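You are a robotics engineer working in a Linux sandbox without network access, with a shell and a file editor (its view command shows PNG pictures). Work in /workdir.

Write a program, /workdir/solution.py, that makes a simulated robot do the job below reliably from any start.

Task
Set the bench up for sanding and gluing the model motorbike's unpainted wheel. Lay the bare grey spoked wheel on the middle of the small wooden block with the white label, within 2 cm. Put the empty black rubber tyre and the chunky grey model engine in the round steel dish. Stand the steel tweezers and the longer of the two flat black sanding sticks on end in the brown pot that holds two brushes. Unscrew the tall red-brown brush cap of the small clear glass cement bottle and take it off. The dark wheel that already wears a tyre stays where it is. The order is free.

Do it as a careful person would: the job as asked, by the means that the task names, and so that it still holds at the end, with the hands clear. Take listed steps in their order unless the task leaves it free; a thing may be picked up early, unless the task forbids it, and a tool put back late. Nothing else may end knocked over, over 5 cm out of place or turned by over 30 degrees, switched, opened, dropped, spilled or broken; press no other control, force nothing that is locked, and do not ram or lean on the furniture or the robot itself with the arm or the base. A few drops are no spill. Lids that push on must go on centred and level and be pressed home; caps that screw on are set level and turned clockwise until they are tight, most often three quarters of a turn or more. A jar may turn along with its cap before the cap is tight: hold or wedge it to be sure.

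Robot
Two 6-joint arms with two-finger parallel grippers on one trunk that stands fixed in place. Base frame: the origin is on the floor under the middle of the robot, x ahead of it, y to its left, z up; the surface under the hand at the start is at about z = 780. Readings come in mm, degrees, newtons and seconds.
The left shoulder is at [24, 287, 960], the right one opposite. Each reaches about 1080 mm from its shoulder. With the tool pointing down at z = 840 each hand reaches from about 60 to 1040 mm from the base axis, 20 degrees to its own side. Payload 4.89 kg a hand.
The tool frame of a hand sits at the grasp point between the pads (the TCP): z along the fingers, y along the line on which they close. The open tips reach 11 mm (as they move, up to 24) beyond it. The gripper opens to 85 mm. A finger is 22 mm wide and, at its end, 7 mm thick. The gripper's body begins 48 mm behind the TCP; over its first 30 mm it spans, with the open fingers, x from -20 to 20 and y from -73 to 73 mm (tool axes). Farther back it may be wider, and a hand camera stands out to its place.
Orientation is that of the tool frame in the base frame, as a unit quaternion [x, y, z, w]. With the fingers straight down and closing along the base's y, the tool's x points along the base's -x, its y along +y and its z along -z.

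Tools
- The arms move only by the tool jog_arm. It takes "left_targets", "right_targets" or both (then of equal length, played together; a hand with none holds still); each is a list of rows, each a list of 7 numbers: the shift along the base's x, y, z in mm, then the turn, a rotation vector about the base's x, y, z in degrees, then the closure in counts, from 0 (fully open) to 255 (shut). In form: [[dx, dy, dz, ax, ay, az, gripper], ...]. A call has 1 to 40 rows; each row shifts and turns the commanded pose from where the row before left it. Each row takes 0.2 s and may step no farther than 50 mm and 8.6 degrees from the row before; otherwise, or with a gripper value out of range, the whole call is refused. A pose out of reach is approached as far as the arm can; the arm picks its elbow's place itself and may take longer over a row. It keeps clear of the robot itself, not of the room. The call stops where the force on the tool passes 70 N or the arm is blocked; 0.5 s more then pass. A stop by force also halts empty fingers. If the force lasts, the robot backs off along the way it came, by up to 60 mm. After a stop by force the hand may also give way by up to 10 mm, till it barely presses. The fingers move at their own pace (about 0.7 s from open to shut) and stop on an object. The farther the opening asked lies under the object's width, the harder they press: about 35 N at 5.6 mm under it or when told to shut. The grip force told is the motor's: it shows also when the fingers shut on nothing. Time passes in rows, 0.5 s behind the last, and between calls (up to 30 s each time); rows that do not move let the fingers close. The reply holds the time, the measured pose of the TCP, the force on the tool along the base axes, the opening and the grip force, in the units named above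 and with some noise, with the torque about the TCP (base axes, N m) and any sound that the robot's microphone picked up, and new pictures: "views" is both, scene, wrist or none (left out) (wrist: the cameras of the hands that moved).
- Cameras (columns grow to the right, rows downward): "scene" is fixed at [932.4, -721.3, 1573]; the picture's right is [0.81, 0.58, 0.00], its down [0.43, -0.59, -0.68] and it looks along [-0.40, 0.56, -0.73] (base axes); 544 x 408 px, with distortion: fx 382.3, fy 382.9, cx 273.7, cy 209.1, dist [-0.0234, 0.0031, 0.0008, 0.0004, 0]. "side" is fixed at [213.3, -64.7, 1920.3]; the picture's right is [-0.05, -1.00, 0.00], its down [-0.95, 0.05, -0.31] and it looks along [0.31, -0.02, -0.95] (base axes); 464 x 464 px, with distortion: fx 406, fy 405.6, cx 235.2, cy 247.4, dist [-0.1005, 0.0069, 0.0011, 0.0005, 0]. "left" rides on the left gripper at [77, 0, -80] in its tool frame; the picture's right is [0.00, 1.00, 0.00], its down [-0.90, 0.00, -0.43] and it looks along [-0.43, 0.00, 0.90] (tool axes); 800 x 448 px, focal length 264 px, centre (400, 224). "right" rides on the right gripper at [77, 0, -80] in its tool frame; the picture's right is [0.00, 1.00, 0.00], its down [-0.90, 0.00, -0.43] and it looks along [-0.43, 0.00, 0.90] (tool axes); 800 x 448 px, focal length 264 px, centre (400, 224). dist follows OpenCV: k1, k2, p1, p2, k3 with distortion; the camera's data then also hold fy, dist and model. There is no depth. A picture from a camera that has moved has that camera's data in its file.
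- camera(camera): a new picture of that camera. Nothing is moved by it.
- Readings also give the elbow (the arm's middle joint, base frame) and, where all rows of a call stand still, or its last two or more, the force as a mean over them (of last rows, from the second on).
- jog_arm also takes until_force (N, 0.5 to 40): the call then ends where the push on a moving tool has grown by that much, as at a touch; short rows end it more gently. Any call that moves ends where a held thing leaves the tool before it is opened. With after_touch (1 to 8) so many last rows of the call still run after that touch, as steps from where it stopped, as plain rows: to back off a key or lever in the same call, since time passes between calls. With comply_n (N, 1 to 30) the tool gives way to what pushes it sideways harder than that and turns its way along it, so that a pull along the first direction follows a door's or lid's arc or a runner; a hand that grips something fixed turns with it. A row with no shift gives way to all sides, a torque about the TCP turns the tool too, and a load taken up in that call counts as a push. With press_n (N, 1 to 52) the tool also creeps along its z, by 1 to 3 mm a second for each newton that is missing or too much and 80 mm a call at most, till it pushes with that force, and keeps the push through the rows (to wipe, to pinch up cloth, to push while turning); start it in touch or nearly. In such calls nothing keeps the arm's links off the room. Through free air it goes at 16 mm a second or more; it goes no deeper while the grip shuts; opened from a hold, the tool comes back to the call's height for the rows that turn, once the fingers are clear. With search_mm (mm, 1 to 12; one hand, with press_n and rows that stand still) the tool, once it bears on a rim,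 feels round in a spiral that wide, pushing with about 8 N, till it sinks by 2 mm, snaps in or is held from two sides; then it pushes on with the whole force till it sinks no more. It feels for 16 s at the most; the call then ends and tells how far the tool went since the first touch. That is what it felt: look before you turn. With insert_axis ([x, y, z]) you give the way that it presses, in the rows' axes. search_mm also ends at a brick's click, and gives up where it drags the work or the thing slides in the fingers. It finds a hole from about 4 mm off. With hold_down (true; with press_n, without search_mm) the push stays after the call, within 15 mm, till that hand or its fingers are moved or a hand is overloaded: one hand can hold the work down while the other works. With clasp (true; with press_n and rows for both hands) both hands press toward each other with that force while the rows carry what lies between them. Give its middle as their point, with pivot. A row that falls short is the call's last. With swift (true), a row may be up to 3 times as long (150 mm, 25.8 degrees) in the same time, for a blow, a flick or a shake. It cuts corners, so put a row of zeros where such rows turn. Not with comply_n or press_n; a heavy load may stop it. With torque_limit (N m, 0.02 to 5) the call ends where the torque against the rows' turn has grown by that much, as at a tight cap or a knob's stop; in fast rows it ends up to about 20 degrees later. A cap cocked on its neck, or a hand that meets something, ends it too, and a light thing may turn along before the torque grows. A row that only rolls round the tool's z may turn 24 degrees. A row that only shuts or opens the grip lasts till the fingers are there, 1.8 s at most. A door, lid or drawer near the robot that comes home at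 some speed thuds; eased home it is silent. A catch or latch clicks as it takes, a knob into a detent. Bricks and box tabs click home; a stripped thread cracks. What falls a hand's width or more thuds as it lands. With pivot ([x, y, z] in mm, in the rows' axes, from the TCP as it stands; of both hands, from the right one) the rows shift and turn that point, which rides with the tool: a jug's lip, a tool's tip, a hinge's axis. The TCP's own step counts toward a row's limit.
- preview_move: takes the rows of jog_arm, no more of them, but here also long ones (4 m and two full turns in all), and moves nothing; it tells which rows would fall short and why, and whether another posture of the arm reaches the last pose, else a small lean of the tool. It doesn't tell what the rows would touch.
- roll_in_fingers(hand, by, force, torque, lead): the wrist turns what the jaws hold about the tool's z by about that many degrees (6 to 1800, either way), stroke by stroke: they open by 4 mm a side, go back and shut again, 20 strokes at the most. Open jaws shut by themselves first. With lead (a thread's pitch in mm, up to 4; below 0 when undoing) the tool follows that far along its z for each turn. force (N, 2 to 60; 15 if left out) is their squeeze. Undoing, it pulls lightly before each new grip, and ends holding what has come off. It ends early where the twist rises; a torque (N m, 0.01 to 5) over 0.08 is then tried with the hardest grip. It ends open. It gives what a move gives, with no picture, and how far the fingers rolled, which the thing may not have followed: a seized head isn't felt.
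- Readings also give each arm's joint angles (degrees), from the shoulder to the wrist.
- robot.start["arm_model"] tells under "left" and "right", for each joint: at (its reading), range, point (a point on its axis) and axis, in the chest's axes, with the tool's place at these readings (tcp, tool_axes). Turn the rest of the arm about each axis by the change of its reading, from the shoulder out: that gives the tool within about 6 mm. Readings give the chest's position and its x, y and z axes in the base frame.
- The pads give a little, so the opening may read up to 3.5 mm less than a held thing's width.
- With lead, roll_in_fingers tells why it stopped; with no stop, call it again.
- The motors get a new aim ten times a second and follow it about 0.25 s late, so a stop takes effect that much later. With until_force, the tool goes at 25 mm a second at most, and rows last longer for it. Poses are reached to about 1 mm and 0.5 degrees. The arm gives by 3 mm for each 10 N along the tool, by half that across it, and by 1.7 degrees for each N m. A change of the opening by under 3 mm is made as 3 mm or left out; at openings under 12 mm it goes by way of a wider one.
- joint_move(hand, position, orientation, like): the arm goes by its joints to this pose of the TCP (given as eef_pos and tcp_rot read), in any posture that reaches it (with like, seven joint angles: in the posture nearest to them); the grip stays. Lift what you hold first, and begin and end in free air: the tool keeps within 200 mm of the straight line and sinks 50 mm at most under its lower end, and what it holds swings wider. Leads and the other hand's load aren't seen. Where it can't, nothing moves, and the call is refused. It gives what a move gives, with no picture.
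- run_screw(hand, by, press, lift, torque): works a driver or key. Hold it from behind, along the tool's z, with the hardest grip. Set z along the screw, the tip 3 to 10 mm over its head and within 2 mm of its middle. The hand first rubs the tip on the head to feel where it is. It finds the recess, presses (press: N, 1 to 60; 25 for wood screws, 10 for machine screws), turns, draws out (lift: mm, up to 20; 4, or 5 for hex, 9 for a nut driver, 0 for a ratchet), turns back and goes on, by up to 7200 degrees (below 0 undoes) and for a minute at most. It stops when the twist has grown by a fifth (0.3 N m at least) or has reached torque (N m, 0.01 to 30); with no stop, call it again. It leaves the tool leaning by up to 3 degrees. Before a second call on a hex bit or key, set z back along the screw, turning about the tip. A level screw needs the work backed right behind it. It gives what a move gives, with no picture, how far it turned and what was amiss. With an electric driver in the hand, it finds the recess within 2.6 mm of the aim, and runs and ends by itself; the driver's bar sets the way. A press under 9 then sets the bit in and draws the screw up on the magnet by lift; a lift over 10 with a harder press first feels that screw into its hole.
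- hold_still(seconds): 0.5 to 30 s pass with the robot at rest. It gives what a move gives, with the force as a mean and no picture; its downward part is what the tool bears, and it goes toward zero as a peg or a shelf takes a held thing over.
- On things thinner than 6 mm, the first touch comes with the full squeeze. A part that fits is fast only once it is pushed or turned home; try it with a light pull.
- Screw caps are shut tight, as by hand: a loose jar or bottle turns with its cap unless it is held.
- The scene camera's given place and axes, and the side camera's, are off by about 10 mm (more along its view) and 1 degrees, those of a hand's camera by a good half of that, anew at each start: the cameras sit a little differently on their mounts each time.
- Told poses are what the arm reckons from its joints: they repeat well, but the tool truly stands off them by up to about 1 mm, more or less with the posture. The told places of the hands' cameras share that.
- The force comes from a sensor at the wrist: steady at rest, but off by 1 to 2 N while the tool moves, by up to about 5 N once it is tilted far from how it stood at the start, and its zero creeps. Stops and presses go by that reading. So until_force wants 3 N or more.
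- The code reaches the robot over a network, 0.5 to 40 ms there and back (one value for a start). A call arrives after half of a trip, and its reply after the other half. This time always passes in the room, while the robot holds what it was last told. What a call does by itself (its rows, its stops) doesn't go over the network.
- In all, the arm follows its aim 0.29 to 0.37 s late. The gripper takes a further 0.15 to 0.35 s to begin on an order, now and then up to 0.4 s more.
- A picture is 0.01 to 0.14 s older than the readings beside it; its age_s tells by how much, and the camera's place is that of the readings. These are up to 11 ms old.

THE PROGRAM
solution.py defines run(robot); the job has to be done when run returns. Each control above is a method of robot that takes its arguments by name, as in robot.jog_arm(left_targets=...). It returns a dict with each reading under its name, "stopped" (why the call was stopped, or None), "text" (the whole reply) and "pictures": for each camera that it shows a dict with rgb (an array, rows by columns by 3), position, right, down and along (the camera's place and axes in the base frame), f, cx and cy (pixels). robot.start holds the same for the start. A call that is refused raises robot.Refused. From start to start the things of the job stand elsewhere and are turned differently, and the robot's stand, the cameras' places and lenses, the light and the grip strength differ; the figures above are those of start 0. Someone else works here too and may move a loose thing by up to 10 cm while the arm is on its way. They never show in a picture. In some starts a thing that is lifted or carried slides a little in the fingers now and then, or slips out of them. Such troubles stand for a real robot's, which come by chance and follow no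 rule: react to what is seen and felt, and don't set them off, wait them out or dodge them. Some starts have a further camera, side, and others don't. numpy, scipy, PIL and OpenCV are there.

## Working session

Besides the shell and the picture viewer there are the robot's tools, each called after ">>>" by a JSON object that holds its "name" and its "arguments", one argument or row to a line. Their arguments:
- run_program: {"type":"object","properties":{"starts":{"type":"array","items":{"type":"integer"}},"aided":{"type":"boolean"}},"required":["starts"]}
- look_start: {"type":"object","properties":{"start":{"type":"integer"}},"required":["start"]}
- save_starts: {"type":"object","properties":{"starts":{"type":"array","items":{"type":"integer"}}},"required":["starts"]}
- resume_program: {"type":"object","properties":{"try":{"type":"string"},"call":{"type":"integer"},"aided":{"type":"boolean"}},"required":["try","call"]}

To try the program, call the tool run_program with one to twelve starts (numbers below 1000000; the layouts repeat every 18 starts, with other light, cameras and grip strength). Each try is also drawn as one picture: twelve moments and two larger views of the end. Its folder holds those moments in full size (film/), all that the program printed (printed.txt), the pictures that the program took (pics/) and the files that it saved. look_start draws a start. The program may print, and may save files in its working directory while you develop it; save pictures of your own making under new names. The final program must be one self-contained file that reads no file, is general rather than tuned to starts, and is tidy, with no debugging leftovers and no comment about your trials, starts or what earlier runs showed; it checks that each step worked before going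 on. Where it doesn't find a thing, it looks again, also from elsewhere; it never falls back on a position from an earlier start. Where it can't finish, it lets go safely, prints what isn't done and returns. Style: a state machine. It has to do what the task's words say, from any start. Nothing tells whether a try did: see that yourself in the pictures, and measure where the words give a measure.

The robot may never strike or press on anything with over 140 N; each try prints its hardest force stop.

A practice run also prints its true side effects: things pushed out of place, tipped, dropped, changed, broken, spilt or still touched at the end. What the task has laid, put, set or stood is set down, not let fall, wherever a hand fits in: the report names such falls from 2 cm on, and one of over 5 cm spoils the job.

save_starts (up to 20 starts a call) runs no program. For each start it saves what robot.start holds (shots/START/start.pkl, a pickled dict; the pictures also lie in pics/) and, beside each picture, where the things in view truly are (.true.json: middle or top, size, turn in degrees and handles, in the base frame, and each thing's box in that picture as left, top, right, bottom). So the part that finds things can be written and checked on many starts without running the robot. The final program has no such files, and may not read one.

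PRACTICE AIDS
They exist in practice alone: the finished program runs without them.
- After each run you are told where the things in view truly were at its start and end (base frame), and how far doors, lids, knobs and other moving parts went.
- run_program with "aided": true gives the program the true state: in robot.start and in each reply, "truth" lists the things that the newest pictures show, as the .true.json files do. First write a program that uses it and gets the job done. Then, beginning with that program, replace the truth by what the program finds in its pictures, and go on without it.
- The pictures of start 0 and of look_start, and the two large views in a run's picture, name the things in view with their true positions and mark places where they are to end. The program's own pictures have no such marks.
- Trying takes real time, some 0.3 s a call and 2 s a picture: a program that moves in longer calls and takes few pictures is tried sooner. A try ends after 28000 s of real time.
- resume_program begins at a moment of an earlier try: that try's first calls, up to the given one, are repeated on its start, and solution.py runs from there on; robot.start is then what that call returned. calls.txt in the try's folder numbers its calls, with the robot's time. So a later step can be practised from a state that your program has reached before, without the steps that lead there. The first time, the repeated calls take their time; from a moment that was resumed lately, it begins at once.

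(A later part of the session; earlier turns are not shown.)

```bash
cd /workdir && ls && tail -30 dev/wrap.py && wc -l src/*.py && sed -n 170,260p runs/035_start113/log.txt | cut -c1-220
```

```text
__pycache__
build.sh
dev
old
pics
runs
shots
solution.py
src
start0
tools
view
            return spot
        Bench.locate = locate
        old_carry = Transfer.carry
        def carry(j):
            name = j.cargo.shape.name
            if scatter.get(name, 0) > 0 and j.holding():
                scatter[name] -= 1; j.setbacks = 0; j.failed = []
                for _ in range(30):
                    to = np.array([RNG.uniform(350, 850), RNG.uniform(-280, 280), 800, j.arm.pose[3] + RNG.uniform(-50, 50), j.arm.pose[4] + RNG.uniform(0, 30)])
                    to = raised(j.rig.above(j.arm, to), RNG.uniform(0, 70))
                    if min(s.distance(to) for k, s in j.bench.spots.items() if k in (POT, DISH, BOTTLE)) < 90: continue
                    with suppress(NoWay):
                        j.rig.travel(j.arm, to); j.rig.grip(j.arm, j.cargo.gape + 10); print(f"      SCATTER at {to}")
                        raise Setback('injected')
            return old_carry(j)
        carry.__name__ = 'carry'; Transfer.carry = carry; scatter = dict(SCATTER)
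        if ONLY:
            job.waiting = [c for c in job.waiting if c.shape.name in ONLY]
            if 'cap' not in ONLY: job.uncap = job.finish
        job.run(); print(job.report())
    except Exception: traceback.print_exc(); print(traceback.format_exc())
    CALLS.flush()
    pickle.dump(P.views, open('log.pkl', 'wb'))
    import resource; print(f"end calls {P.n} t {P.t:.0f} real {time.time() - t0:.0f} rss {resource.getrusage(0).ru_maxrss // 1024}")
ONLY = ['tweezers', 'sanding stick']
DROPS = {}
SCATTER = {'tweezers': 5, 'sanding stick': 2}
MOVES = {}
RNG = np.random.default_rng()
STATES = 'start search approach take carry find_fallen set_down check_place hold_bottle reach_cap turn_cap lift_cap release_bottle lay_cap recover finish review give_up put_back check_cap'.split()
   20 src/00_head.py
  143 src/10_arm.py
  212 src/20_view.py
  306 src/25_find.py
  207 src/30_rig.py
  262 src/40_bench.py
  281 src/50_cargo.py
   59 src/55_cap.py
  400 src/60_job.py
 1890 total
[322 t402 r913] approach:tweezers
[328 t415 r932] take:tweezers
      feel 11.2 at [ 665.9 -254.8  805.9   -8.4  -40. ]
      squeeze 0.0 34.8
new: the fingers did not shut on the tweezers
[331 t420 r940] recover:tweezers
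      ~332 steel tweezers [ 621. -248.  780.] -> [ 621. -242.  784.] yaw 172.0->168.0
[333 t422 r943] start:tweezers
      located brush pot [ 406.9 -105.6  779. ] -107 s 0.53 err [-1.1  0.4] turn -3
      look tweezers at [ 619.6 -247.4]: [ 750. -247.]0.48 [ 620. -117.]0.48 [ 490. -247.]0.48 [ 620. -377.]0.48 [ 448. -244.]0.47 [ 619. -236.]0.59c
      located tweezers [ 618.8 -236.5  780.5] 168 s 0.59 err [-2.6  3.6] turn 0
      grasp right [ 661.5 -245.5  808.8  -12.   -30. ]
[345 t430 r968] approach:tweezers
[351 t445 r990] take:tweezers
      feel 9.3 at [ 661.3 -246.3  806.4  -11.9  -30. ]
      ~354 steel tweezers [ 621. -242.  784.] -> [ 622. -239.  785.] yaw 168.0->165.0
      squeeze 3.6 44.9
      ~355 steel tweezers [ 622. -239.  785.] -> [ 623. -243.  784.] yaw 165.0->166.0
      ! call 355: stopped in row 4 (right hand): the held thing left the tool; the commanded pose is now the measured one
new: the right hand was stopped: stopped in row 4 (right hand): the held thing left the tool; the commanded pose is now the measured one
[355 t451 r1000] recover:tweezers
[357 t453 r1004] find_fallen:tweezers
      located brush pot [ 406.9 -105.6  779. ] -107 s 0.53 err [-1.1  0.4] turn -3
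      look tweezers at [ 618.  -236.8]: [ 748. -237.]0.48 [ 618. -107.]0.48 [ 488. -237.]0.48 [ 618. -367.]0.48 [ 621. -238.]0.58c [ 621. -238.]0.58c [ 747. -133.]0.38F [ 747. -133.]0.38F
      located tweezers [ 621.  -237.7  778. ] 166 s 0.58 err [-2.4  3.4] turn -0
[369 t460 r1029] start:tweezers
      located brush pot [ 406.9 -105.6  779. ] -107 s 0.53 err [-1.1  0.4] turn -3
      located tweezers [ 621.  -237.7  778. ] 166 s 0.58 err [-2.4  3.4] turn -0
      grasp right [ 666.1 -249.3  805.4  -14.4  -40. ]
[369 t460 r1029] approach:tweezers
[375 t472 r1046] take:tweezers
      feel 11.9 at [ 666.3 -249.2  805.6  -14.5  -40. ]
      ~378 steel tweezers [ 623. -243.  784.] -> [ 623. -240.  785.] yaw 166.0->164.0
      squeeze 3.6 45.0
      ~379 steel tweezers [ 623. -240.  785.] -> [ 623. -240.  800.] yaw 164.0->164.0
      ~381 steel tweezers [ 623. -240.  800.] -> [504. 113. 858.] yaw 164.0->118.0
      ~382 steel tweezers [504. 113. 858.] -> [511.  97. 784.] yaw 118.0->122.0
      ~382 instruction sheet [441. 210. 781.] -> [442. 207. 781.] yaw None->None
      ! call 382: ['heard: thud']
      SCATTER at [519.   88.3 898.3 -60.3 -11.6]
carry: injected
[382 t484 r1065] recover:tweezers
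[384 t486 r1067] find_fallen:tweezers
      located brush pot [ 406.9 -105.6  779. ] -107 s 0.53 err [-1.1  0.4] turn -3
      ~390 tiny black bracket [446. 215. 783.] -> [447. 212. 784.] yaw 67.0->-65.0
      look tweezers at [505.2 112.5]: [635. 112.]0.48 [505. 242.]0.48 [375. 112.]0.48 [505. -18.]0.48 [512. 100.]0.75c [511. 100.]0.75c [509.  95.]0.42c [510.  97.]0.39c [506.  96.]0.38cF
      located tweezers [511.6 100.1 778. ] 122 s 0.75 err [-1.1  2.1] turn -0
[396 t496 r1096] start:tweezers
      located brush pot [ 406.9 -105.6  779. ] -107 s 0.53 err [-1.1  0.4] turn -3
      located tweezers [511.6 100.1 778. ] 122 s 0.75 err [-1.1  2.1] turn -0
      grasp left [534.5  63.1 806.3 -58.3 -30. ]
[396 t496 r1096] approach:tweezers
[404 t518 r1121] take:tweezers
      feel 12.0 at [533.6  62.5 806.5 -58.6 -29.6]
      squeeze 3.6 44.7
      ~408 steel tweezers [511.  98. 784.] -> [512.  98. 799.] yaw 119.0->119.0
      ~410 steel tweezers [512.  98. 799.] -> [663. 102. 911.] yaw 119.0->100.0
      ~411 steel tweezers [663. 102. 911.] -> [676.  77. 783.] yaw 100.0->101.0
      ! call 411: ['heard: thud']
      SCATTER at [671.5  73.6 948.3 -77.4  -8. ]
carry: injected
[411 t528 r1139] recover:tweezers
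[413 t530 r1142] find_fallen:tweezers
      located brush pot [ 406.9 -105.6  779. ] -107 s 0.53 err [-1.1  0.4] turn -3
      look tweezers at [665.  102.6]: [795. 103.]0.48 [665. 233.]0.48 [535. 103.]0.48 [665. -27.]0.48 [676.  76.]0.63cF [676.  77.]0.56cF [592. 174.]0.38F [676.  75.]0.35c
      located tweezers [676.5  75.9 782.6] 101 s 0.63 err [-1.5 -1.4] turn -0
[425 t538 r1166] start:tweezers
      located brush pot [ 406.9 -105.6  779. ] -107 s 0.53 err [-1.1  0.4] turn -3
      located tweezers [676.5  75.9 782.6] 101 s 0.63 err [-1.5 -1.4] turn -0
      grasp left [684.5  33.1 810.9 -79.4 -30. ]
[425 t538 r1166] approach:tweezers
[431 t553 r1182] take:tweezers
      feel 10.3 at [685.6  32.6 809.4 -79.4 -29.9]
      squeeze 0.0 34.7
new: the fingers did not shut on the tweezers
[434 t558 r1187] recover:tweezers
[436 t560 r1190] start:tweezers
      located brush pot [ 406.9 -105.6  779. ] -107 s 0.53 err [-1.1  0.4] turn -3
      look tweezers at [676.5  75.9]: [806.  76.]0.48 [676. 206.]0.48 [546.  76.]0.48 [676. -54.]0.48 [665. 233.]0.47 [535. 103.]0.47 [677.  77.]0.50cF [593. 175.]0.36F
      look tweezers at [806.5  75.9]: [677.  77.]0.50cF [676. 206.]0.48 [546.  76.]0.48 [676. -54.]0.48 [665. 233.]0.47 [535. 103.]0.47 [593. 175.]0.36F [676.  77.]0.68F [679.  77.]0.59F [888. 200.]0.39 [904. 108.]0.38F
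      look tweezers at [676.5 205.9]: [677.  77.]0.50cF [546.  76.]0.48 [676. -54.]0.48 [535. 103.]0.47 [888. 200.]0.39 [904. 108.]0.38F [693. 289.]0.42F [593. 173.]0.36F
      look tweezers at [546.5  75.9]: [677.  77.]0.50cF [676. -54.]0.48 [693. 289.]0.42F [888. 200.]0.39 [904. 108.]0.38F [593. 173.]0.36F [677.  76.]0.55F [670.  76.]0.45 [665.  75.]0.40 [664.  74.]0.40 [671.  76.]0.40F
      look tweezers at [676.5 -54.1]: [677.  77.]0.50cF [693. 289.]0.42F [888. 200.]0.39 [904. 108.]0.38F [593. 173.]0.36F [677.  77.]0.73F [677.  77.]0.73F [677.  75.]0.72F
      located tweezers [677.1  76.8 782. ] 101 s 0.50 err [-0.8 -0.6] turn -0
      grasp left [685.8  31.1 809.4 -79.3 -40. ]
[496 t638 r1367] approach:tweezers
[502 t656 r1384] take:tweezers
      feel 10.8 at [684.7  30.7 808.5 -79.1 -39.9]
      squeeze 0.0 35.2
new: the fingers did not shut on the tweezers
[505 t660 r1391] recover:tweezers
```

```bash
cd /workdir && cat src/50_cargo.py
```

```text
# ---------------------------------------------------------------------------- ways to take and to set down

def pad_point(width, tilt, depth):
    """The middle of that part of a pad which lies within a depth of its lowest point: in the tool frame, and its height."""
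    x, z = np.meshgrid(np.linspace(-11, 11, 45), tip_reach(width) - np.linspace(0, 37, 75))
    height = -x * np.sin(np.radians(tilt)) - z * np.cos(np.radians(tilt))
    height -= height.min()
    low = height <= depth
    return np.array([x[low].mean(), 0.0, z[low].mean()]), height[low].mean()


@dataclass
class Grasp:
    """A way to hold a thing: the hand's pose, and how the thing then lies in the tool frame."""
    arm: Arm
    pose: np.ndarray
    spot: Spot
    contact: np.ndarray     # where the pads bear on it, in the tool frame
    droop: float = 0.0      # how far it has swung about that point since
    rolled: bool = False    # whether it has come to lie between the pads by its thin side

    def in_tool(self, x, y, z):
        point = tool_axes(self.pose).T @ (self.spot.point(x, y, z) - self.pose[:3])
        return self.contact + Rotation.from_rotvec([0, -self.droop, 0], degrees=True).apply(point - self.contact)


@dataclass
class Seat:
    """A way to set a thing down: the hand's pose, where that puts the thing from the middle of its goal, and a merit."""
    pose: np.ndarray
    offset: np.ndarray
    merit: float = 0.0


class Cargo:
    """A thing that has to go into or onto another."""
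    shape = goal = None
    width = gape = 0.0              # the opening that holds it, and the opening on the way to it
    widths = ()                     # between which openings it counts as held
    tips = depth = 0.0              # how far the fingertips stay above the ground, and how far the pads reach up the thing
    tilts = (0, 15, -15, 28)
    rests = (-9.0, 9.0)             # between which heights over its seat it may come to rest
    release = 9.0                   # how far the fingers open to let go
    heap = ()                       # the room it takes at its goal: distance from the middle, radius, height

    def holds(self, spot):
        """Places between the pads (x, y in the thing's frame), each with a yaw of the hand."""
        raise NotImplementedError

    def seats(self, grasp, goal, taken):
        """The ways to set the thing down, given the sides of the goal (as bearings) that are taken."""
        raise NotImplementedError

    def grasps(self, arm, spot):
        for tilt in self.tilts:
            contact, height = pad_point(self.width, tilt, self.depth)
            for (x, y), yaw in self.holds(spot):
                point = spot.point(x, y, self.tips + height)
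                for unwrapped in arm.yaws(yaw, point):
                    yield Grasp(arm, pose_with(point, contact, unwrapped, tilt), spot, contact)

    def drawback(self, grasp):
        """How much a grasp is worse than the best kind."""
        return abs(grasp.pose[4] - self.tilts[0]) / 3

    def seize(self, rig, arm):
        """Shuts the fingers bit by bit till they press lightly; a thin thing is only held by shutting them right up."""
        for opening in np.arange(self.width + 4, self.widths[0] - 7, -3.2):
            rig.grip(arm, opening if opening > 12 else 0)
            if rig.reading(arm, "grip_force") > 10:
                break

    def balls(self, grasp):
        """The held thing as balls in the tool frame that reach no lower than its foot."""
        radii = np.minimum(self.shape.body[:, 2], 24)
        return np.array([[*grasp.in_tool(x, y, min(radius, top * 0.9)), radius] for (x, y, _, top), radius in zip(self.shape.body, radii)])

    def droop(self, bench, grasp, hover):
        """How far the held thing has swung in the fingers; that matters to a long one only."""
        return grasp.droop

    def inside(self, spot, goal):
        return spot.distance(goal.at) < 40 and spot.at[2] < goal.at[2] + self.goal.height - 8

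    def in_place(self, seen, goal, views):
        """Whether the thing, let go at its goal, is in it: it is not seen lying beside it or across its rim."""
        return seen.score < self.shape.least or self.inside(seen, goal)


class Wheel(Cargo):
    shape, goal, heap = WHEEL, BLOCK, (0, 30, 32)
    width, widths, gape, tips, depth = 56, (52.5, 59.5), 69, 3, 11

    def holds(self, spot):
        return [((0, 0), yaw) for yaw in range(0, 360, 15)]

    def seats(self, grasp, goal, taken):
        return [Seat(pose_with(goal.point(0, 0, BLOCK_TOP), grasp.in_tool(0, 0, 0), yaw, grasp.pose[4]), np.zeros(3)) for yaw in range(0, 360, 20)]

    def inside(self, spot, goal):
        return spot.distance(goal.at) < 12

    def in_place(self, seen, goal, views):
        return seen.score > self.shape.least and self.inside(seen, goal)


class Engine(Cargo):
    """Held across its crankcase, and laid to one side of the dish's floor."""
    shape, goal, heap = ENGINE, DISH, (14, 30, 42)
    width, widths, gape, tips, depth = 28, (23.5, 32.5), 46, 9, 13

    def holds(self, spot):
        return [((0, 0), spot.turn + turn) for turn in (0, 180)]

    def seats(self, grasp, goal, taken):
        return [Seat(pose_with(goal.point(0, 0, DISH_FLOOR) + 14 * heading(side), grasp.in_tool(-6, 0, 0), side + turn, grasp.pose[4]), 14 * heading(side))
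                for side in range(0, 360, 20) for turn in (-90, 90)]


class Tyre(Cargo):
    """Squeezed gently from outside, where it can't catch on a finger. It tips between the pads as it comes to lean on the engine."""
    shape, goal, heap = TYRE, DISH, (0, 40, 62)
    width, widths, gape, tips, depth = 47, (43, 51), 72, 0, 11
    rests, release = (-9.0, 34.0), 21.0

    def holds(self, spot):
        return [((0, 0), yaw) for yaw in range(0, 360, 10)]

    def seize(self, rig, arm):
        """The fingertips swing down as they squash it, so the hand rises between two grips."""
        rig.grip(arm, self.width + 9)
        rig.move(arm, [drawn_back(arm.pose, 2.5)])
        rig.grip(arm, self.width)

    def seats(self, grasp, goal, taken):
        sides = [(taken[0] + 180 + off, -abs(off) / 3) for off in (0, -15, 15, -30, 30)] if taken else [(side, 0) for side in range(0, 360, 20)]
        out = 7.0 if taken else 1.0
        return [Seat(pose_with(goal.point(0, 0, DISH_FLOOR) + out * heading(side), grasp.in_tool(0, 0, 0), side + turn, grasp.pose[4]), out * heading(side), merit)
                for side, merit in sides for turn in (0, 180)]

    def in_place(self, seen, goal, views):
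        if seen.score > self.shape.least:
            return self.inside(seen, goal)
        floor, shifts = goal.point(0, 0, DISH_FLOOR), range(-16, 17, 4)
        for shape in map(leaning_tyre, (33, 20, 48)):
            poses = np.array([[*(floor + [x, y, 0]), turn] for x, y, turn in itertools.product(shifts, shifts, shape.turns)])
            spots = [Spot(pose[:3], pose[3]) for pose in poses[np.argsort(-match(views, shape, poses))[:3]]]
            if max(fit(views, shape, spot, floor[2] + np.array([-4, 8])).score for spot in spots) > shape.least:
                return True
        return False


class LongTool(Cargo):
    """Held near one end by a slanting hand, turned upright, and stood beside the brushes, leaning a little outwards."""
    goal = POT
    length = inset = 0.0
    skews = ()              # how far it may be turned off the pot's wall
    rests, release = (-5.5, 18.0), 10.0
    places = ((0, 22, 0), (0, 18, -3), (0, 26, -5), (-8, 21, -5), (8, 21, -5), (0, 14, -6))     # along the brushes, beside them, merit
    lean = 6.0

    def holds(self, spot):
        return [((end * (self.length / 2 - self.inset), 0), spot.turn + turn) for end in (-1, 1) for turn in (0, 180)]

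    def foot(self, grasp):
        """The free end, in the tool frame."""
        return max((grasp.in_tool(end * self.length / 2, 0, 2) for end in (-1, 1)), key=np.linalg.norm)

    def grasps(self, arm, spot):
        return (grasp for grasp in super().grasps(arm, spot) if self.foot(grasp)[2] > grasp.contact[2])

    def seats(self, grasp, goal, taken):
        foot = self.foot(grasp)
        upright = np.degrees(np.arctan2(*(foot - grasp.contact)[::2]))
        seats = []
        for sign, (x, y, merit), skew, turn in itertools.product((-1, 1), self.places, self.skews, (0, 180)):
            side, place = goal.turn + 90 * sign, goal.point(x, sign * y, POT_FLOOR)
            crowded = any(abs(wrap(side - other)) < 60 for other in taken)
            pose = pose_with(place, foot, side + skew + turn + 90 * grasp.rolled, upright + (self.lean if turn else -self.lean))
            seats.append(Seat(pose, place - goal.at, merit - abs(skew) / 8 - 12 * crowded))
        return seats


class Tweezers(LongTool):
    shape, skews, heap = TWEEZERS, (0, -25, 25, -50, 50), (36, 30, 113)
    length, inset, width, widths, gape, tips, depth = 105, 14, 5, (1.2, 9), 18, 1.6, 6
    tilts = (-30, -20, -40, 30)

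    def drawback(self, grasp):
        """The joined end gives the firmer hold, unless they lie flat: then only the points stand high enough."""
        by_points = np.linalg.norm(grasp.in_tool(self.length / 2, 0, 0)) < self.length / 2
        return super().drawback(grasp) + 15 * (by_points != (grasp.spot.look is FLAT_TWEEZERS))


class Stick(LongTool):
    shape, skews, heap = STICK, (0, -20, 20), (36, 38, 143)
    length, inset, width, widths, gape, tips, depth = 135, 20, 21.5, (1.2, 24.5), 33, 1.0, 3.5
    tilts = (-30, -20, -40)

    def droop(self, bench, grasp, hover):
        """Follows the stick's edges in the hand's pictures: the farther it has swung, the sooner they end.

        The pictures are taken high over the pot, where its dark mouth is not behind the stick."""
        views = [] if grasp.rolled else bench.views_from(grasp.arm, [raised(hover, 90), raised(hover, 50)])
        if not views:
            return grasp.droop
        pose = grasp.arm.measured(bench.rig.reply)

        def pixels(points):
            return views[-1].project(pose[:3] + points @ tool_axes(pose).T)

        shares = np.arange(0.3, 1.6, 0.005)
        axis = grasp.contact + (self.foot(grasp) - grasp.contact) * shares[:, None]
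        shifts = np.array([near + (far - near) * shares for near in np.arange(-3, 3.1, 0.5) for far in near + np.arange(-5, 5.1, 0.5)])
        support = 0
        for side in (-self.width / 2, self.width / 2):
            lines = pixels(axis + (side + shifts)[..., None] * [0, 1, 0])
            edges = np.mean([edge_along(view, lines[:, :-1], lines[:, 1:]) for view in views], 0)
            support = support + np.cumsum(edges - 0.35, 1).max(0)
        angles = np.arange(-12, 25, 0.5)
        feet = pixels(np.array([self.foot(replace(grasp, droop=angle)) for angle in angles]))
        scores = np.interp(-feet[:, 1], -pixels(axis)[1:, 1], support) - 0.3 * np.abs(angles)
        return angles[np.argmax(scores)] if scores.max() > 40 else grasp.droop


def ease(rig, arm, poses, opening, weights):
    """How comfortable each pose is; minus infinity where the arm can't take it.

    The weights tell how much it matters that the hand, and the fingertips, are clear of things on the bench."""
    free, hand, tips = rig.gaps(arm, poses, opening, rig.other(arm).rest)
    turned = np.abs(np.asarray(poses)[:, 3] - [bearing(pose[:2] - arm.base[:2]) for pose in poses])
    merit = np.minimum(free, 25) / 3 + weights[0] * np.minimum(hand, 5) + weights[1] * np.minimum(tips, 0) - turned / 40
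    return np.where((free > 3) & (hand > -8), merit, -np.inf)


def underfoot(rig, poses, cargo):
    """For each pose, how far things on the bench stand up into the way of the fingertips."""
    corners = [(x, side * (cargo.gape / 2 + y), tip_reach(cargo.width)) for x in (-12, -4, 4, 12) for side in (-1, 1) for y in (-2, 3, 8)]
    points = poses[:, None, :3] + np.einsum("nij,kj->nki", tool_axes(poses), corners)
    return np.maximum(BENCH_GRID.sample(rig.relief.height, points) - points[..., 2], 0).max(1)


def choose_seat(rig, cargo, grasp, goal, taken, refused=()):
    """The best way to set a held thing down, unlike those that were refused before; or None."""
    arm = grasp.arm
    seats = [replace(seat, pose=np.r_[seat.pose[:3], yaw, seat.pose[4]]) for seat in cargo.seats(grasp, goal, taken)
             for yaw in arm.yaws(seat.pose[3], seat.pose)]
    if not seats:
        return None
    poses, offsets = np.array([seat.pose for seat in seats]), np.array([seat.offset for seat in seats])
    merits = np.minimum(ease(rig, arm, poses, cargo.width, (1, 0)), ease(rig, arm, raised(poses, cargo.goal.height + 25), cargo.width, (0, 0)) + 3)
    merits += [seat.merit - abs(seat.pose[3] - grasp.pose[3]) / 60 for seat in seats]
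    for seat in refused:
        merits -= 2 * (np.abs(poses[:, 3] - seat.pose[3]) < 12) + 4 * (np.linalg.norm(offsets - seat.offset, axis=1) < 3)
    load, arm.load = arm.load, cargo.balls(grasp)
    hovers = ((k, rig.above(arm, poses[k], 20)) for k in np.argsort(-merits)[:30] if np.isfinite(merits[k]))
    best = next((k for k, hover in hovers if np.isfinite(ease(rig, arm, [hover], cargo.width, (0, 0))[0])), None)
    arm.load = load
    return None if best is None else replace(seats[best], merit=merits[best])


def choose_grasp(rig, cargo, spot, goal, taken, failed):
    """The best grasp from which the thing can be set down as well, unlike those that have failed; or None."""
    best, best_merit = None, -np.inf
    for arm in (rig.left, rig.right):
        grasps = list(cargo.grasps(arm, spot))
        poses = np.array([grasp.pose for grasp in grasps])
        merits = np.minimum(ease(rig, arm, poses, cargo.gape, (1, 1.5)), ease(rig, arm, raised(poses, 50), cargo.gape, (0, 0)) + 5)
        merits -= [cargo.drawback(grasp) for grasp in grasps] + 2 * underfoot(rig, poses, cargo)
        for grasp in failed:
            alike = (np.abs(wrap(poses[:, 3] - grasp.pose[3], 180)) < 25) & (np.linalg.norm(poses[:, :2] - grasp.pose[:2], axis=1) < 15)
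            merits -= alike * (6 + 4 * (grasp.arm is arm) + 4 * (np.abs(poses[:, 3:] - grasp.pose[3:]).max(1) < 5))
        for k in np.argsort(-merits):
            if merits[k] + 10 < best_merit or not np.isfinite(merits[k]):
                break
            seat = choose_seat(rig, cargo, grasps[k], goal, taken)
            if seat and merits[k] + seat.merit > best_merit:
                best, best_merit = grasps[k], merits[k] + seat.merit
    return best
```

```bash
cd /workdir && cat src/60_job.py
```

```text
# ---------------------------------------------------------------------------- the job

ATTEMPTS = 12           # setbacks after which a part of the job is given up


class Machine:
    """A state machine. Each state is a method that does one step, checks it, and returns the next state or None.

    It begins at start. A setback leads to recover, and too many of them to give_up."""

    def __init__(self, bench):
        self.bench, self.rig = bench, bench.rig
        self.done, self.setback, self.setbacks = False, None, 0
        self.leeway = 0.0       # how much lower than measured the clutter is taken to be, once it has left no way in

    def run(self):
        state = self.start
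        while state and self.setbacks <= ATTEMPTS + 2:
            self.bench.twist = wrap(50.0 * self.setbacks, 220)
            try:
                state = state()
            except (Setback, self.rig.robot.Refused) as setback:
                print(f"{state.__name__}: {setback}")
                self.setback, self.setbacks = setback, self.setbacks + 1
                state = self.recover if self.setbacks <= ATTEMPTS else self.give_up
        return self.done

    def search(self):
        """Looks over the whole bench again, from other places than before, for a thing that was not to be seen."""
        self.setbacks += 2
        self.bench.search(self.setback.shape, 5.0 * self.setbacks)
        return self.start


class Transfer(Machine):
    """Takes one thing to its goal."""

    def __init__(self, bench, cargo):
        super().__init__(bench)
        self.cargo, self.grasp, self.seat, self.slipped_at = cargo, None, None, None
        self.failed, self.refused = [], []      # grasps and seats that have been tried
        self.taken = [side for other, side in bench.placed.items() if other.goal is cargo.goal]

    @property
    def arm(self):
        return self.grasp.arm

    def holding(self):
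        return self.grasp is not None and self.rig.holding(self.arm, self.cargo.widths)

    def check_hold(self):
        if not self.holding():
            raise Setback(f"the {self.cargo.shape.name} has left the fingers")

    def start(self):
        bench, cargo = self.bench, self.cargo
        if cargo in bench.placed:
            return self.check_place
        goal, spot = bench.locate(cargo.goal), bench.locate(cargo.shape)
        bench.explore(spot.at)
        bench.shape_relief(cargo.shape, self.leeway)
        self.grasp = choose_grasp(self.rig, cargo, spot, goal, self.taken, self.failed)
        bench.shape_relief()
        if self.grasp is None:
            bench.suspect(cargo.shape, spot.at)
            self.leeway += 4
            raise Setback(f"no hand can take the {cargo.shape.name} to the {cargo.goal.name}")
        return self.approach

    def approach(self):
        rig, arm = self.rig, self.arm
        rig.park(rig.other(arm))
        rig.grip(arm, self.cargo.gape)
        hover = rig.above(arm, self.grasp.pose, 20)
        self.bench.confirm(arm, self.cargo.shape, hover)
        rig.travel(arm, hover)
        return self.take

    def take(self):
        """Feels for the ground beside the thing, grips it at the right height above that, and lifts it."""
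        rig, cargo, grasp, arm = self.rig, self.cargo, self.grasp, self.arm
        self.bench.suspect(cargo.shape, grasp.spot.at)
        self.bench.handled.add(cargo.shape)
        swing = (tip_reach(cargo.width) - tip_reach(cargo.gape)) * np.cos(np.radians(grasp.pose[4]))
        ground = raised(grasp.pose, -cargo.tips - swing)
        rig.feel(arm, raised(ground, -10))
        rise = arm.pose[2] - ground[2]
        if grasp.spot.at[2] > MAT + 4:
            rise = max(rise, -4)
        elif grasp.spot.at[2] + rise > MAT + 2.5 + len(self.failed):
            raise Setback(f"a finger came down on something beside the {cargo.shape.name}")
        if abs(rise) > 9:
            raise Setback(f"the fingers did not come down beside the {cargo.shape.name}")
        grasp.pose, grasp.spot = raised(grasp.pose, rise), replace(grasp.spot, at=grasp.spot.at + [0, 0, rise])
        rig.move(arm, [grasp.pose], 4)
        cargo.seize(rig, arm)
        if not rig.gripping(arm, cargo.widths):
            raise Setback(f"the fingers did not shut on the {cargo.shape.name}")
        grasp.rolled = rig.reading(arm, "opening") < cargo.width - 9
        self.bench.remove(cargo.shape)
        arm.load = cargo.balls(grasp)
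        rig.move(arm, [raised(grasp.pose, 15)], 8)
        return self.carry

    def plan_seat(self, goal):
        """Chooses how to set the thing down, and returns the pose from which it is lowered."""
        self.seat = choose_seat(self.rig, self.cargo, self.grasp, goal, self.taken, self.refused)
        if self.seat is None:
            raise NoWay(f"the {self.cargo.goal.name} is out of reach")
        return self.rig.above(self.arm, self.seat.pose, 20)

    def carry(self):
        """Takes the thing over its goal, making up for any swing of it in the fingers."""
        bench, cargo, grasp = self.bench, self.cargo, self.grasp
        self.check_hold()
        goal = bench.locate(cargo.goal)
        hover = self.plan_seat(goal)
        bench.confirm(self.arm, cargo.goal, hover)
        droop = cargo.droop(bench, grasp, hover)
        if abs(droop - grasp.droop) > 2:
            grasp.droop = droop
            self.arm.load = cargo.balls(grasp)
            hover = self.plan_seat(goal)
        self.rig.travel(self.arm, hover)
        self.check_hold()
        return self.set_down

    def set_down(self):
        cargo, (lowest, highest) = self.cargo, self.cargo.rests
        left = self.rig.feel(self.arm, raised(self.seat.pose, -9), 3.5)
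        self.check_hold()
        if left is None or not lowest <= left - 9 <= highest:
            self.bench.suspect(cargo.goal, self.bench.spots[cargo.goal].at)
            raise Setback(f"the {cargo.shape.name} did not come to rest in its place")
        self.bench.placed[cargo] = bearing(self.seat.offset)
        self.bench.shape_relief()
        self.rig.let_go(self.arm, cargo.release)
        return self.check_place

    def check_place(self):
        self.bench.revisit(self.cargo.goal)
        self.done = self.bench.has_arrived(self.cargo, self.bench.scan)
        if not self.done:
            raise Setback(f"the {self.cargo.shape.name} is not in its place")

    def put_back(self):
        """Sets the held thing down where it came from, or else where the hand is."""
        with suppress(NoWay):
            self.rig.travel(self.arm, self.rig.above(self.arm, self.grasp.pose, 20))
        self.bench.suspect(self.cargo.shape, self.carried_at())
        self.rig.put_down(self.arm)

    def carried_at(self):
        return self.arm.pose[:3] + tool_axes(self.arm.pose) @ self.grasp.in_tool(0, 0, 0)

    def find_fallen(self):
        """Looks for a thing that has slipped out. If it did so by its goal and lies nowhere around, it has fallen in."""
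        bench, cargo = self.bench, self.cargo
        place, self.slipped_at = self.slipped_at, None
        goal = bench.locate(cargo.goal)
        try:
            spot = bench.locate(cargo.shape)
            place, inside = spot.at, cargo.inside(spot, goal)
        except Lost:
            inside = goal.distance(place) < (45 if bench.glimpsed(cargo.shape) else 120)
            if not inside:
                raise
        if inside:
            bench.spots.pop(cargo.shape, None)
            bench.placed[cargo] = bearing(place - goal.at)
            bench.shape_relief()
        return self.start

    def recover(self):
        rig, bench, cargo = self.rig, self.bench, self.cargo
        moved, lost = isinstance(self.setback, Moved), isinstance(self.setback, Lost)
        if self.holding():
            rig.rise(self.arm)
            self.refused += [self.seat] if self.seat and not moved else []
            if self.seat and not lost and (moved or len(self.refused) % 4):
                return self.carry
            self.put_back()
        elif self.grasp:
            if len(self.arm.load):
                self.slipped_at, self.arm.load = self.carried_at(), NO_LOAD
                bench.suspect(cargo.shape, self.slipped_at)
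            rig.grip(self.arm, max(cargo.gape, self.arm.opening))
            rig.rise(self.arm)
        self.failed += [self.grasp] if self.grasp and not moved else []
        self.grasp = self.seat = None
        return self.search if lost else self.start if self.slipped_at is None else self.find_fallen

    def give_up(self):
        if self.holding():
            self.put_back()
        for arm in (self.rig.left, self.rig.right):
            arm.load = NO_LOAD
            self.rig.grip(arm, max(self.cargo.gape, arm.opening))
            self.rig.rise(arm)


class Uncapping(Machine):
    """One hand holds the bottle while the other unscrews the cap, lifts it off and lays it down."""

    def __init__(self, bench):
        super().__init__(bench)
        self.bottle, self.holder, self.turner = None, self.rig.left, self.rig.right
        self.yaw = self.middle = 0.0            # the holder's yaw, and the turner's in mid stroke
        self.turned, self.lifted = 0.0, False
        self.failed, self.refused = [], []      # yaws of the holder and rests for the cap that have been tried

    def cap_pose(self, swing, up=0.0):
        return turning_pose(self.bottle, self.middle + swing, up)

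    def start(self):
        if self.lifted:
            return self.check_cap
        self.bottle = self.bench.locate(BOTTLE)
        self.bench.explore(self.bottle.at)
        return self.hold_bottle

    def hold_bottle(self):
        rig, bench = self.rig, self.bench
        bench.shape_relief(BOTTLE, self.leeway)
        hands = choose_hands(rig, self.bottle, self.failed)
        bench.shape_relief()
        if hands is None:
            bench.suspect(BOTTLE, self.bottle.at)
            self.leeway += 4
            raise Setback("the hands can't meet at the bottle")
        self.holder, self.yaw, self.turner, self.middle = hands
        rig.park(self.turner)
        rig.grip(self.holder, BOTTLE_WIDTH + 21)
        hold = holding_pose(self.bottle, self.yaw)
        bench.confirm(self.holder, BOTTLE, rig.above(self.holder, drawn_back(hold, 55)))
        bench.suspect(BOTTLE, self.bottle.at)
        rig.travel(self.holder, drawn_back(hold, 55))
        if rig.feel(self.holder, hold, 5) is not None:
            raise Setback("the fingers met something on their way to the bottle")
        if abs(rig.grip(self.holder, BOTTLE_WIDTH - 12) - BOTTLE_WIDTH) > 3:
            raise Setback("the fingers did not shut on the bottle")
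        return self.reach_cap

    def reach_cap(self):
        rig, turner, first = self.rig, self.turner, self.cap_pose(-STROKE / 2)
        rig.grip(turner, CAP_WIDTH + 14)
        rig.travel(turner, rig.above(turner, first, 45))
        if rig.feel(turner, first, 5) is not None:
            raise Setback("the fingers met something on their way to the cap")
        self.turned = 0.0
        return self.turn_cap

    def turn_cap(self):
        self.rig.grip(self.turner, CAP_WIDTH - 12)
        if not self.rig.gripping(self.turner, CAP_WIDTHS):
            raise Setback("the fingers did not shut on the cap")
        self.rig.move(self.turner, [self.cap_pose(swing - STROKE / 2, swing / 360 * PITCH) for swing in np.linspace(0, STROKE, 10)[1:]])
        self.turned += STROKE
        return self.lift_cap if self.turned > 400 else self.swing_back

    def swing_back(self):
        if self.turned > 900:
            raise Setback("the cap does not come loose")
        self.rig.grip(self.turner, CAP_WIDTH + 9)
        self.rig.move(self.turner, [self.cap_pose(STROKE / 2 - swing) for swing in np.linspace(0, STROKE, 10)[1:]])
        return self.turn_cap

    def pull_on_bottle(self):
        self.rig.reply = self.rig.robot.hold_still(seconds=0.5)
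        return self.rig.reading(self.holder, "wrist_force")[2]

    def lift_cap(self):
        """Lifts the cap a little at first: if it is still on its thread, the hand on the bottle feels that."""
        rig, turner = self.rig, self.turner
        down, before = turner.pose, self.pull_on_bottle()
        rig.move(turner, [raised(down, 6)], 2)
        self.lifted = self.pull_on_bottle() - before < 2
        if not self.lifted or rig.feel(turner, raised(down, 54), 6) is not None:
            rig.move(turner, [down], 2)
            return self.swing_back
        under = tool_axes(turner.pose).T @ [0, 0, -1.0]
        turner.load = np.array([[*(CAP_GRIP + depth * under), radius] for depth, radius in ((0, 14), (15, 14), (38, 5))])
        return self.release_bottle

    def at_bottle(self, arm):
        return self.bottle is not None and self.bottle.distance(arm.pose) < 50 and arm.pose[2] < self.bottle.at[2] + 110

    def release_bottle(self):
        if self.at_bottle(self.holder):
            self.rig.let_go(self.holder, 19, 55)
        self.rig.park(self.holder)
        return self.lay_cap if self.rig.holding(self.turner, CAP_WIDTHS) else self.check_cap

    def lay_cap(self):
        rig, turner = self.rig, self.turner
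        rest = choose_cap_rest(rig, turner, self.bottle, self.refused)
        self.refused.append(rest)
        rig.travel(turner, raised(rest, 18))
        left = rig.feel(turner, raised(rest, -10), 3.5)
        if left is None or left > 20:
            raise Setback("the cap did not come to rest")
        rig.grip(turner, CAP_WIDTH + 10)
        turner.load = NO_LOAD
        rig.move(turner, [raised(turner.pose, 40)], 10)
        return self.check_cap

    def check_cap(self):
        self.turner.load = NO_LOAD
        if not self.bench.inspect(self.bottle.point(0, 0, BOTTLE.height)):
            raise Setback("the bottle is out of sight")
        cap = fit(self.bench.scan.views, BOTTLE, self.bottle, self.bottle.at[2] + np.array([-3, 12]))
        self.done = self.lifted = cap.score < BOTTLE.least - 0.1
        if not self.done:
            raise Setback("the cap is still on the bottle")

    def withdraw(self):
        """Takes the empty hands off the cap and the bottle."""
        self.turner.load = NO_LOAD
        if self.at_bottle(self.turner):
            self.rig.grip(self.turner, CAP_WIDTH + 14)
            self.rig.move(self.turner, [raised(self.turner.pose, 45)], 10)
        if self.at_bottle(self.holder):
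            self.rig.let_go(self.holder, 19, 55)
        for arm in (self.turner, self.holder):
            self.rig.rise(arm)

    def recover(self):
        if self.rig.holding(self.turner, CAP_WIDTHS):
            self.rig.rise(self.turner)
            return self.release_bottle
        self.withdraw()
        self.failed += [] if self.lifted or isinstance(self.setback, Moved) else [self.yaw]
        return self.search if isinstance(self.setback, Lost) else self.start

    def give_up(self):
        if self.rig.holding(self.turner, CAP_WIDTHS):
            if self.at_bottle(self.holder):
                self.rig.let_go(self.holder, 19, 55)
            self.rig.put_down(self.turner)
        self.withdraw()


class Job(Machine):
    """Surveys the bench, does the parts of the job one by one, and looks them over again."""

    def __init__(self, robot):
        super().__init__(Bench(Rig(robot)))
        self.waiting = [Wheel(), Engine(), Tyre(), Tweezers(), Stick()]
        self.arrived, self.cap_off = dict.fromkeys(self.waiting, False), False

    def start(self):
        self.bench.survey(SHAPES)
        return self.move_next

    def move_next(self):
        if not self.waiting:
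            return self.uncap
        cargo = self.waiting.pop(0)
        self.arrived[cargo] = Transfer(self.bench, cargo).run()
        return self.move_next

    def uncap(self):
        self.cap_off = Uncapping(self.bench).run()
        return self.review

    def review(self):
        """Sees that nothing has left its place in the meantime, and takes back to it what has."""
        for goal in LEDGES:
            cargoes = [cargo for cargo in self.bench.placed if cargo.goal is goal]
            if cargoes:
                self.bench.revisit(goal)
            scan = self.bench.scan
            for cargo in [cargo for cargo in cargoes if not self.bench.has_arrived(cargo, scan)]:
                self.arrived[cargo] = Transfer(self.bench, cargo).run()
        return self.finish

    def finish(self):
        for arm in (self.rig.left, self.rig.right):
            self.rig.park(arm)

    def recover(self):
        for arm in (self.rig.left, self.rig.right):
            self.rig.rise(arm)
        return self.start if self.waiting else self.finish

    def give_up(self):
        return None

    def report(self):
        undone = [f"the {cargo.shape.name} is not at the {cargo.goal.name}" for cargo, arrived in self.arrived.items() if not arrived]
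        undone += [] if self.cap_off else ["the cap is not off the bottle"]
        return "Not done: " + "; ".join(undone) if undone else "The job is done."


def run(robot):
    job = Job(robot)
    job.run()
    print(job.report())
```

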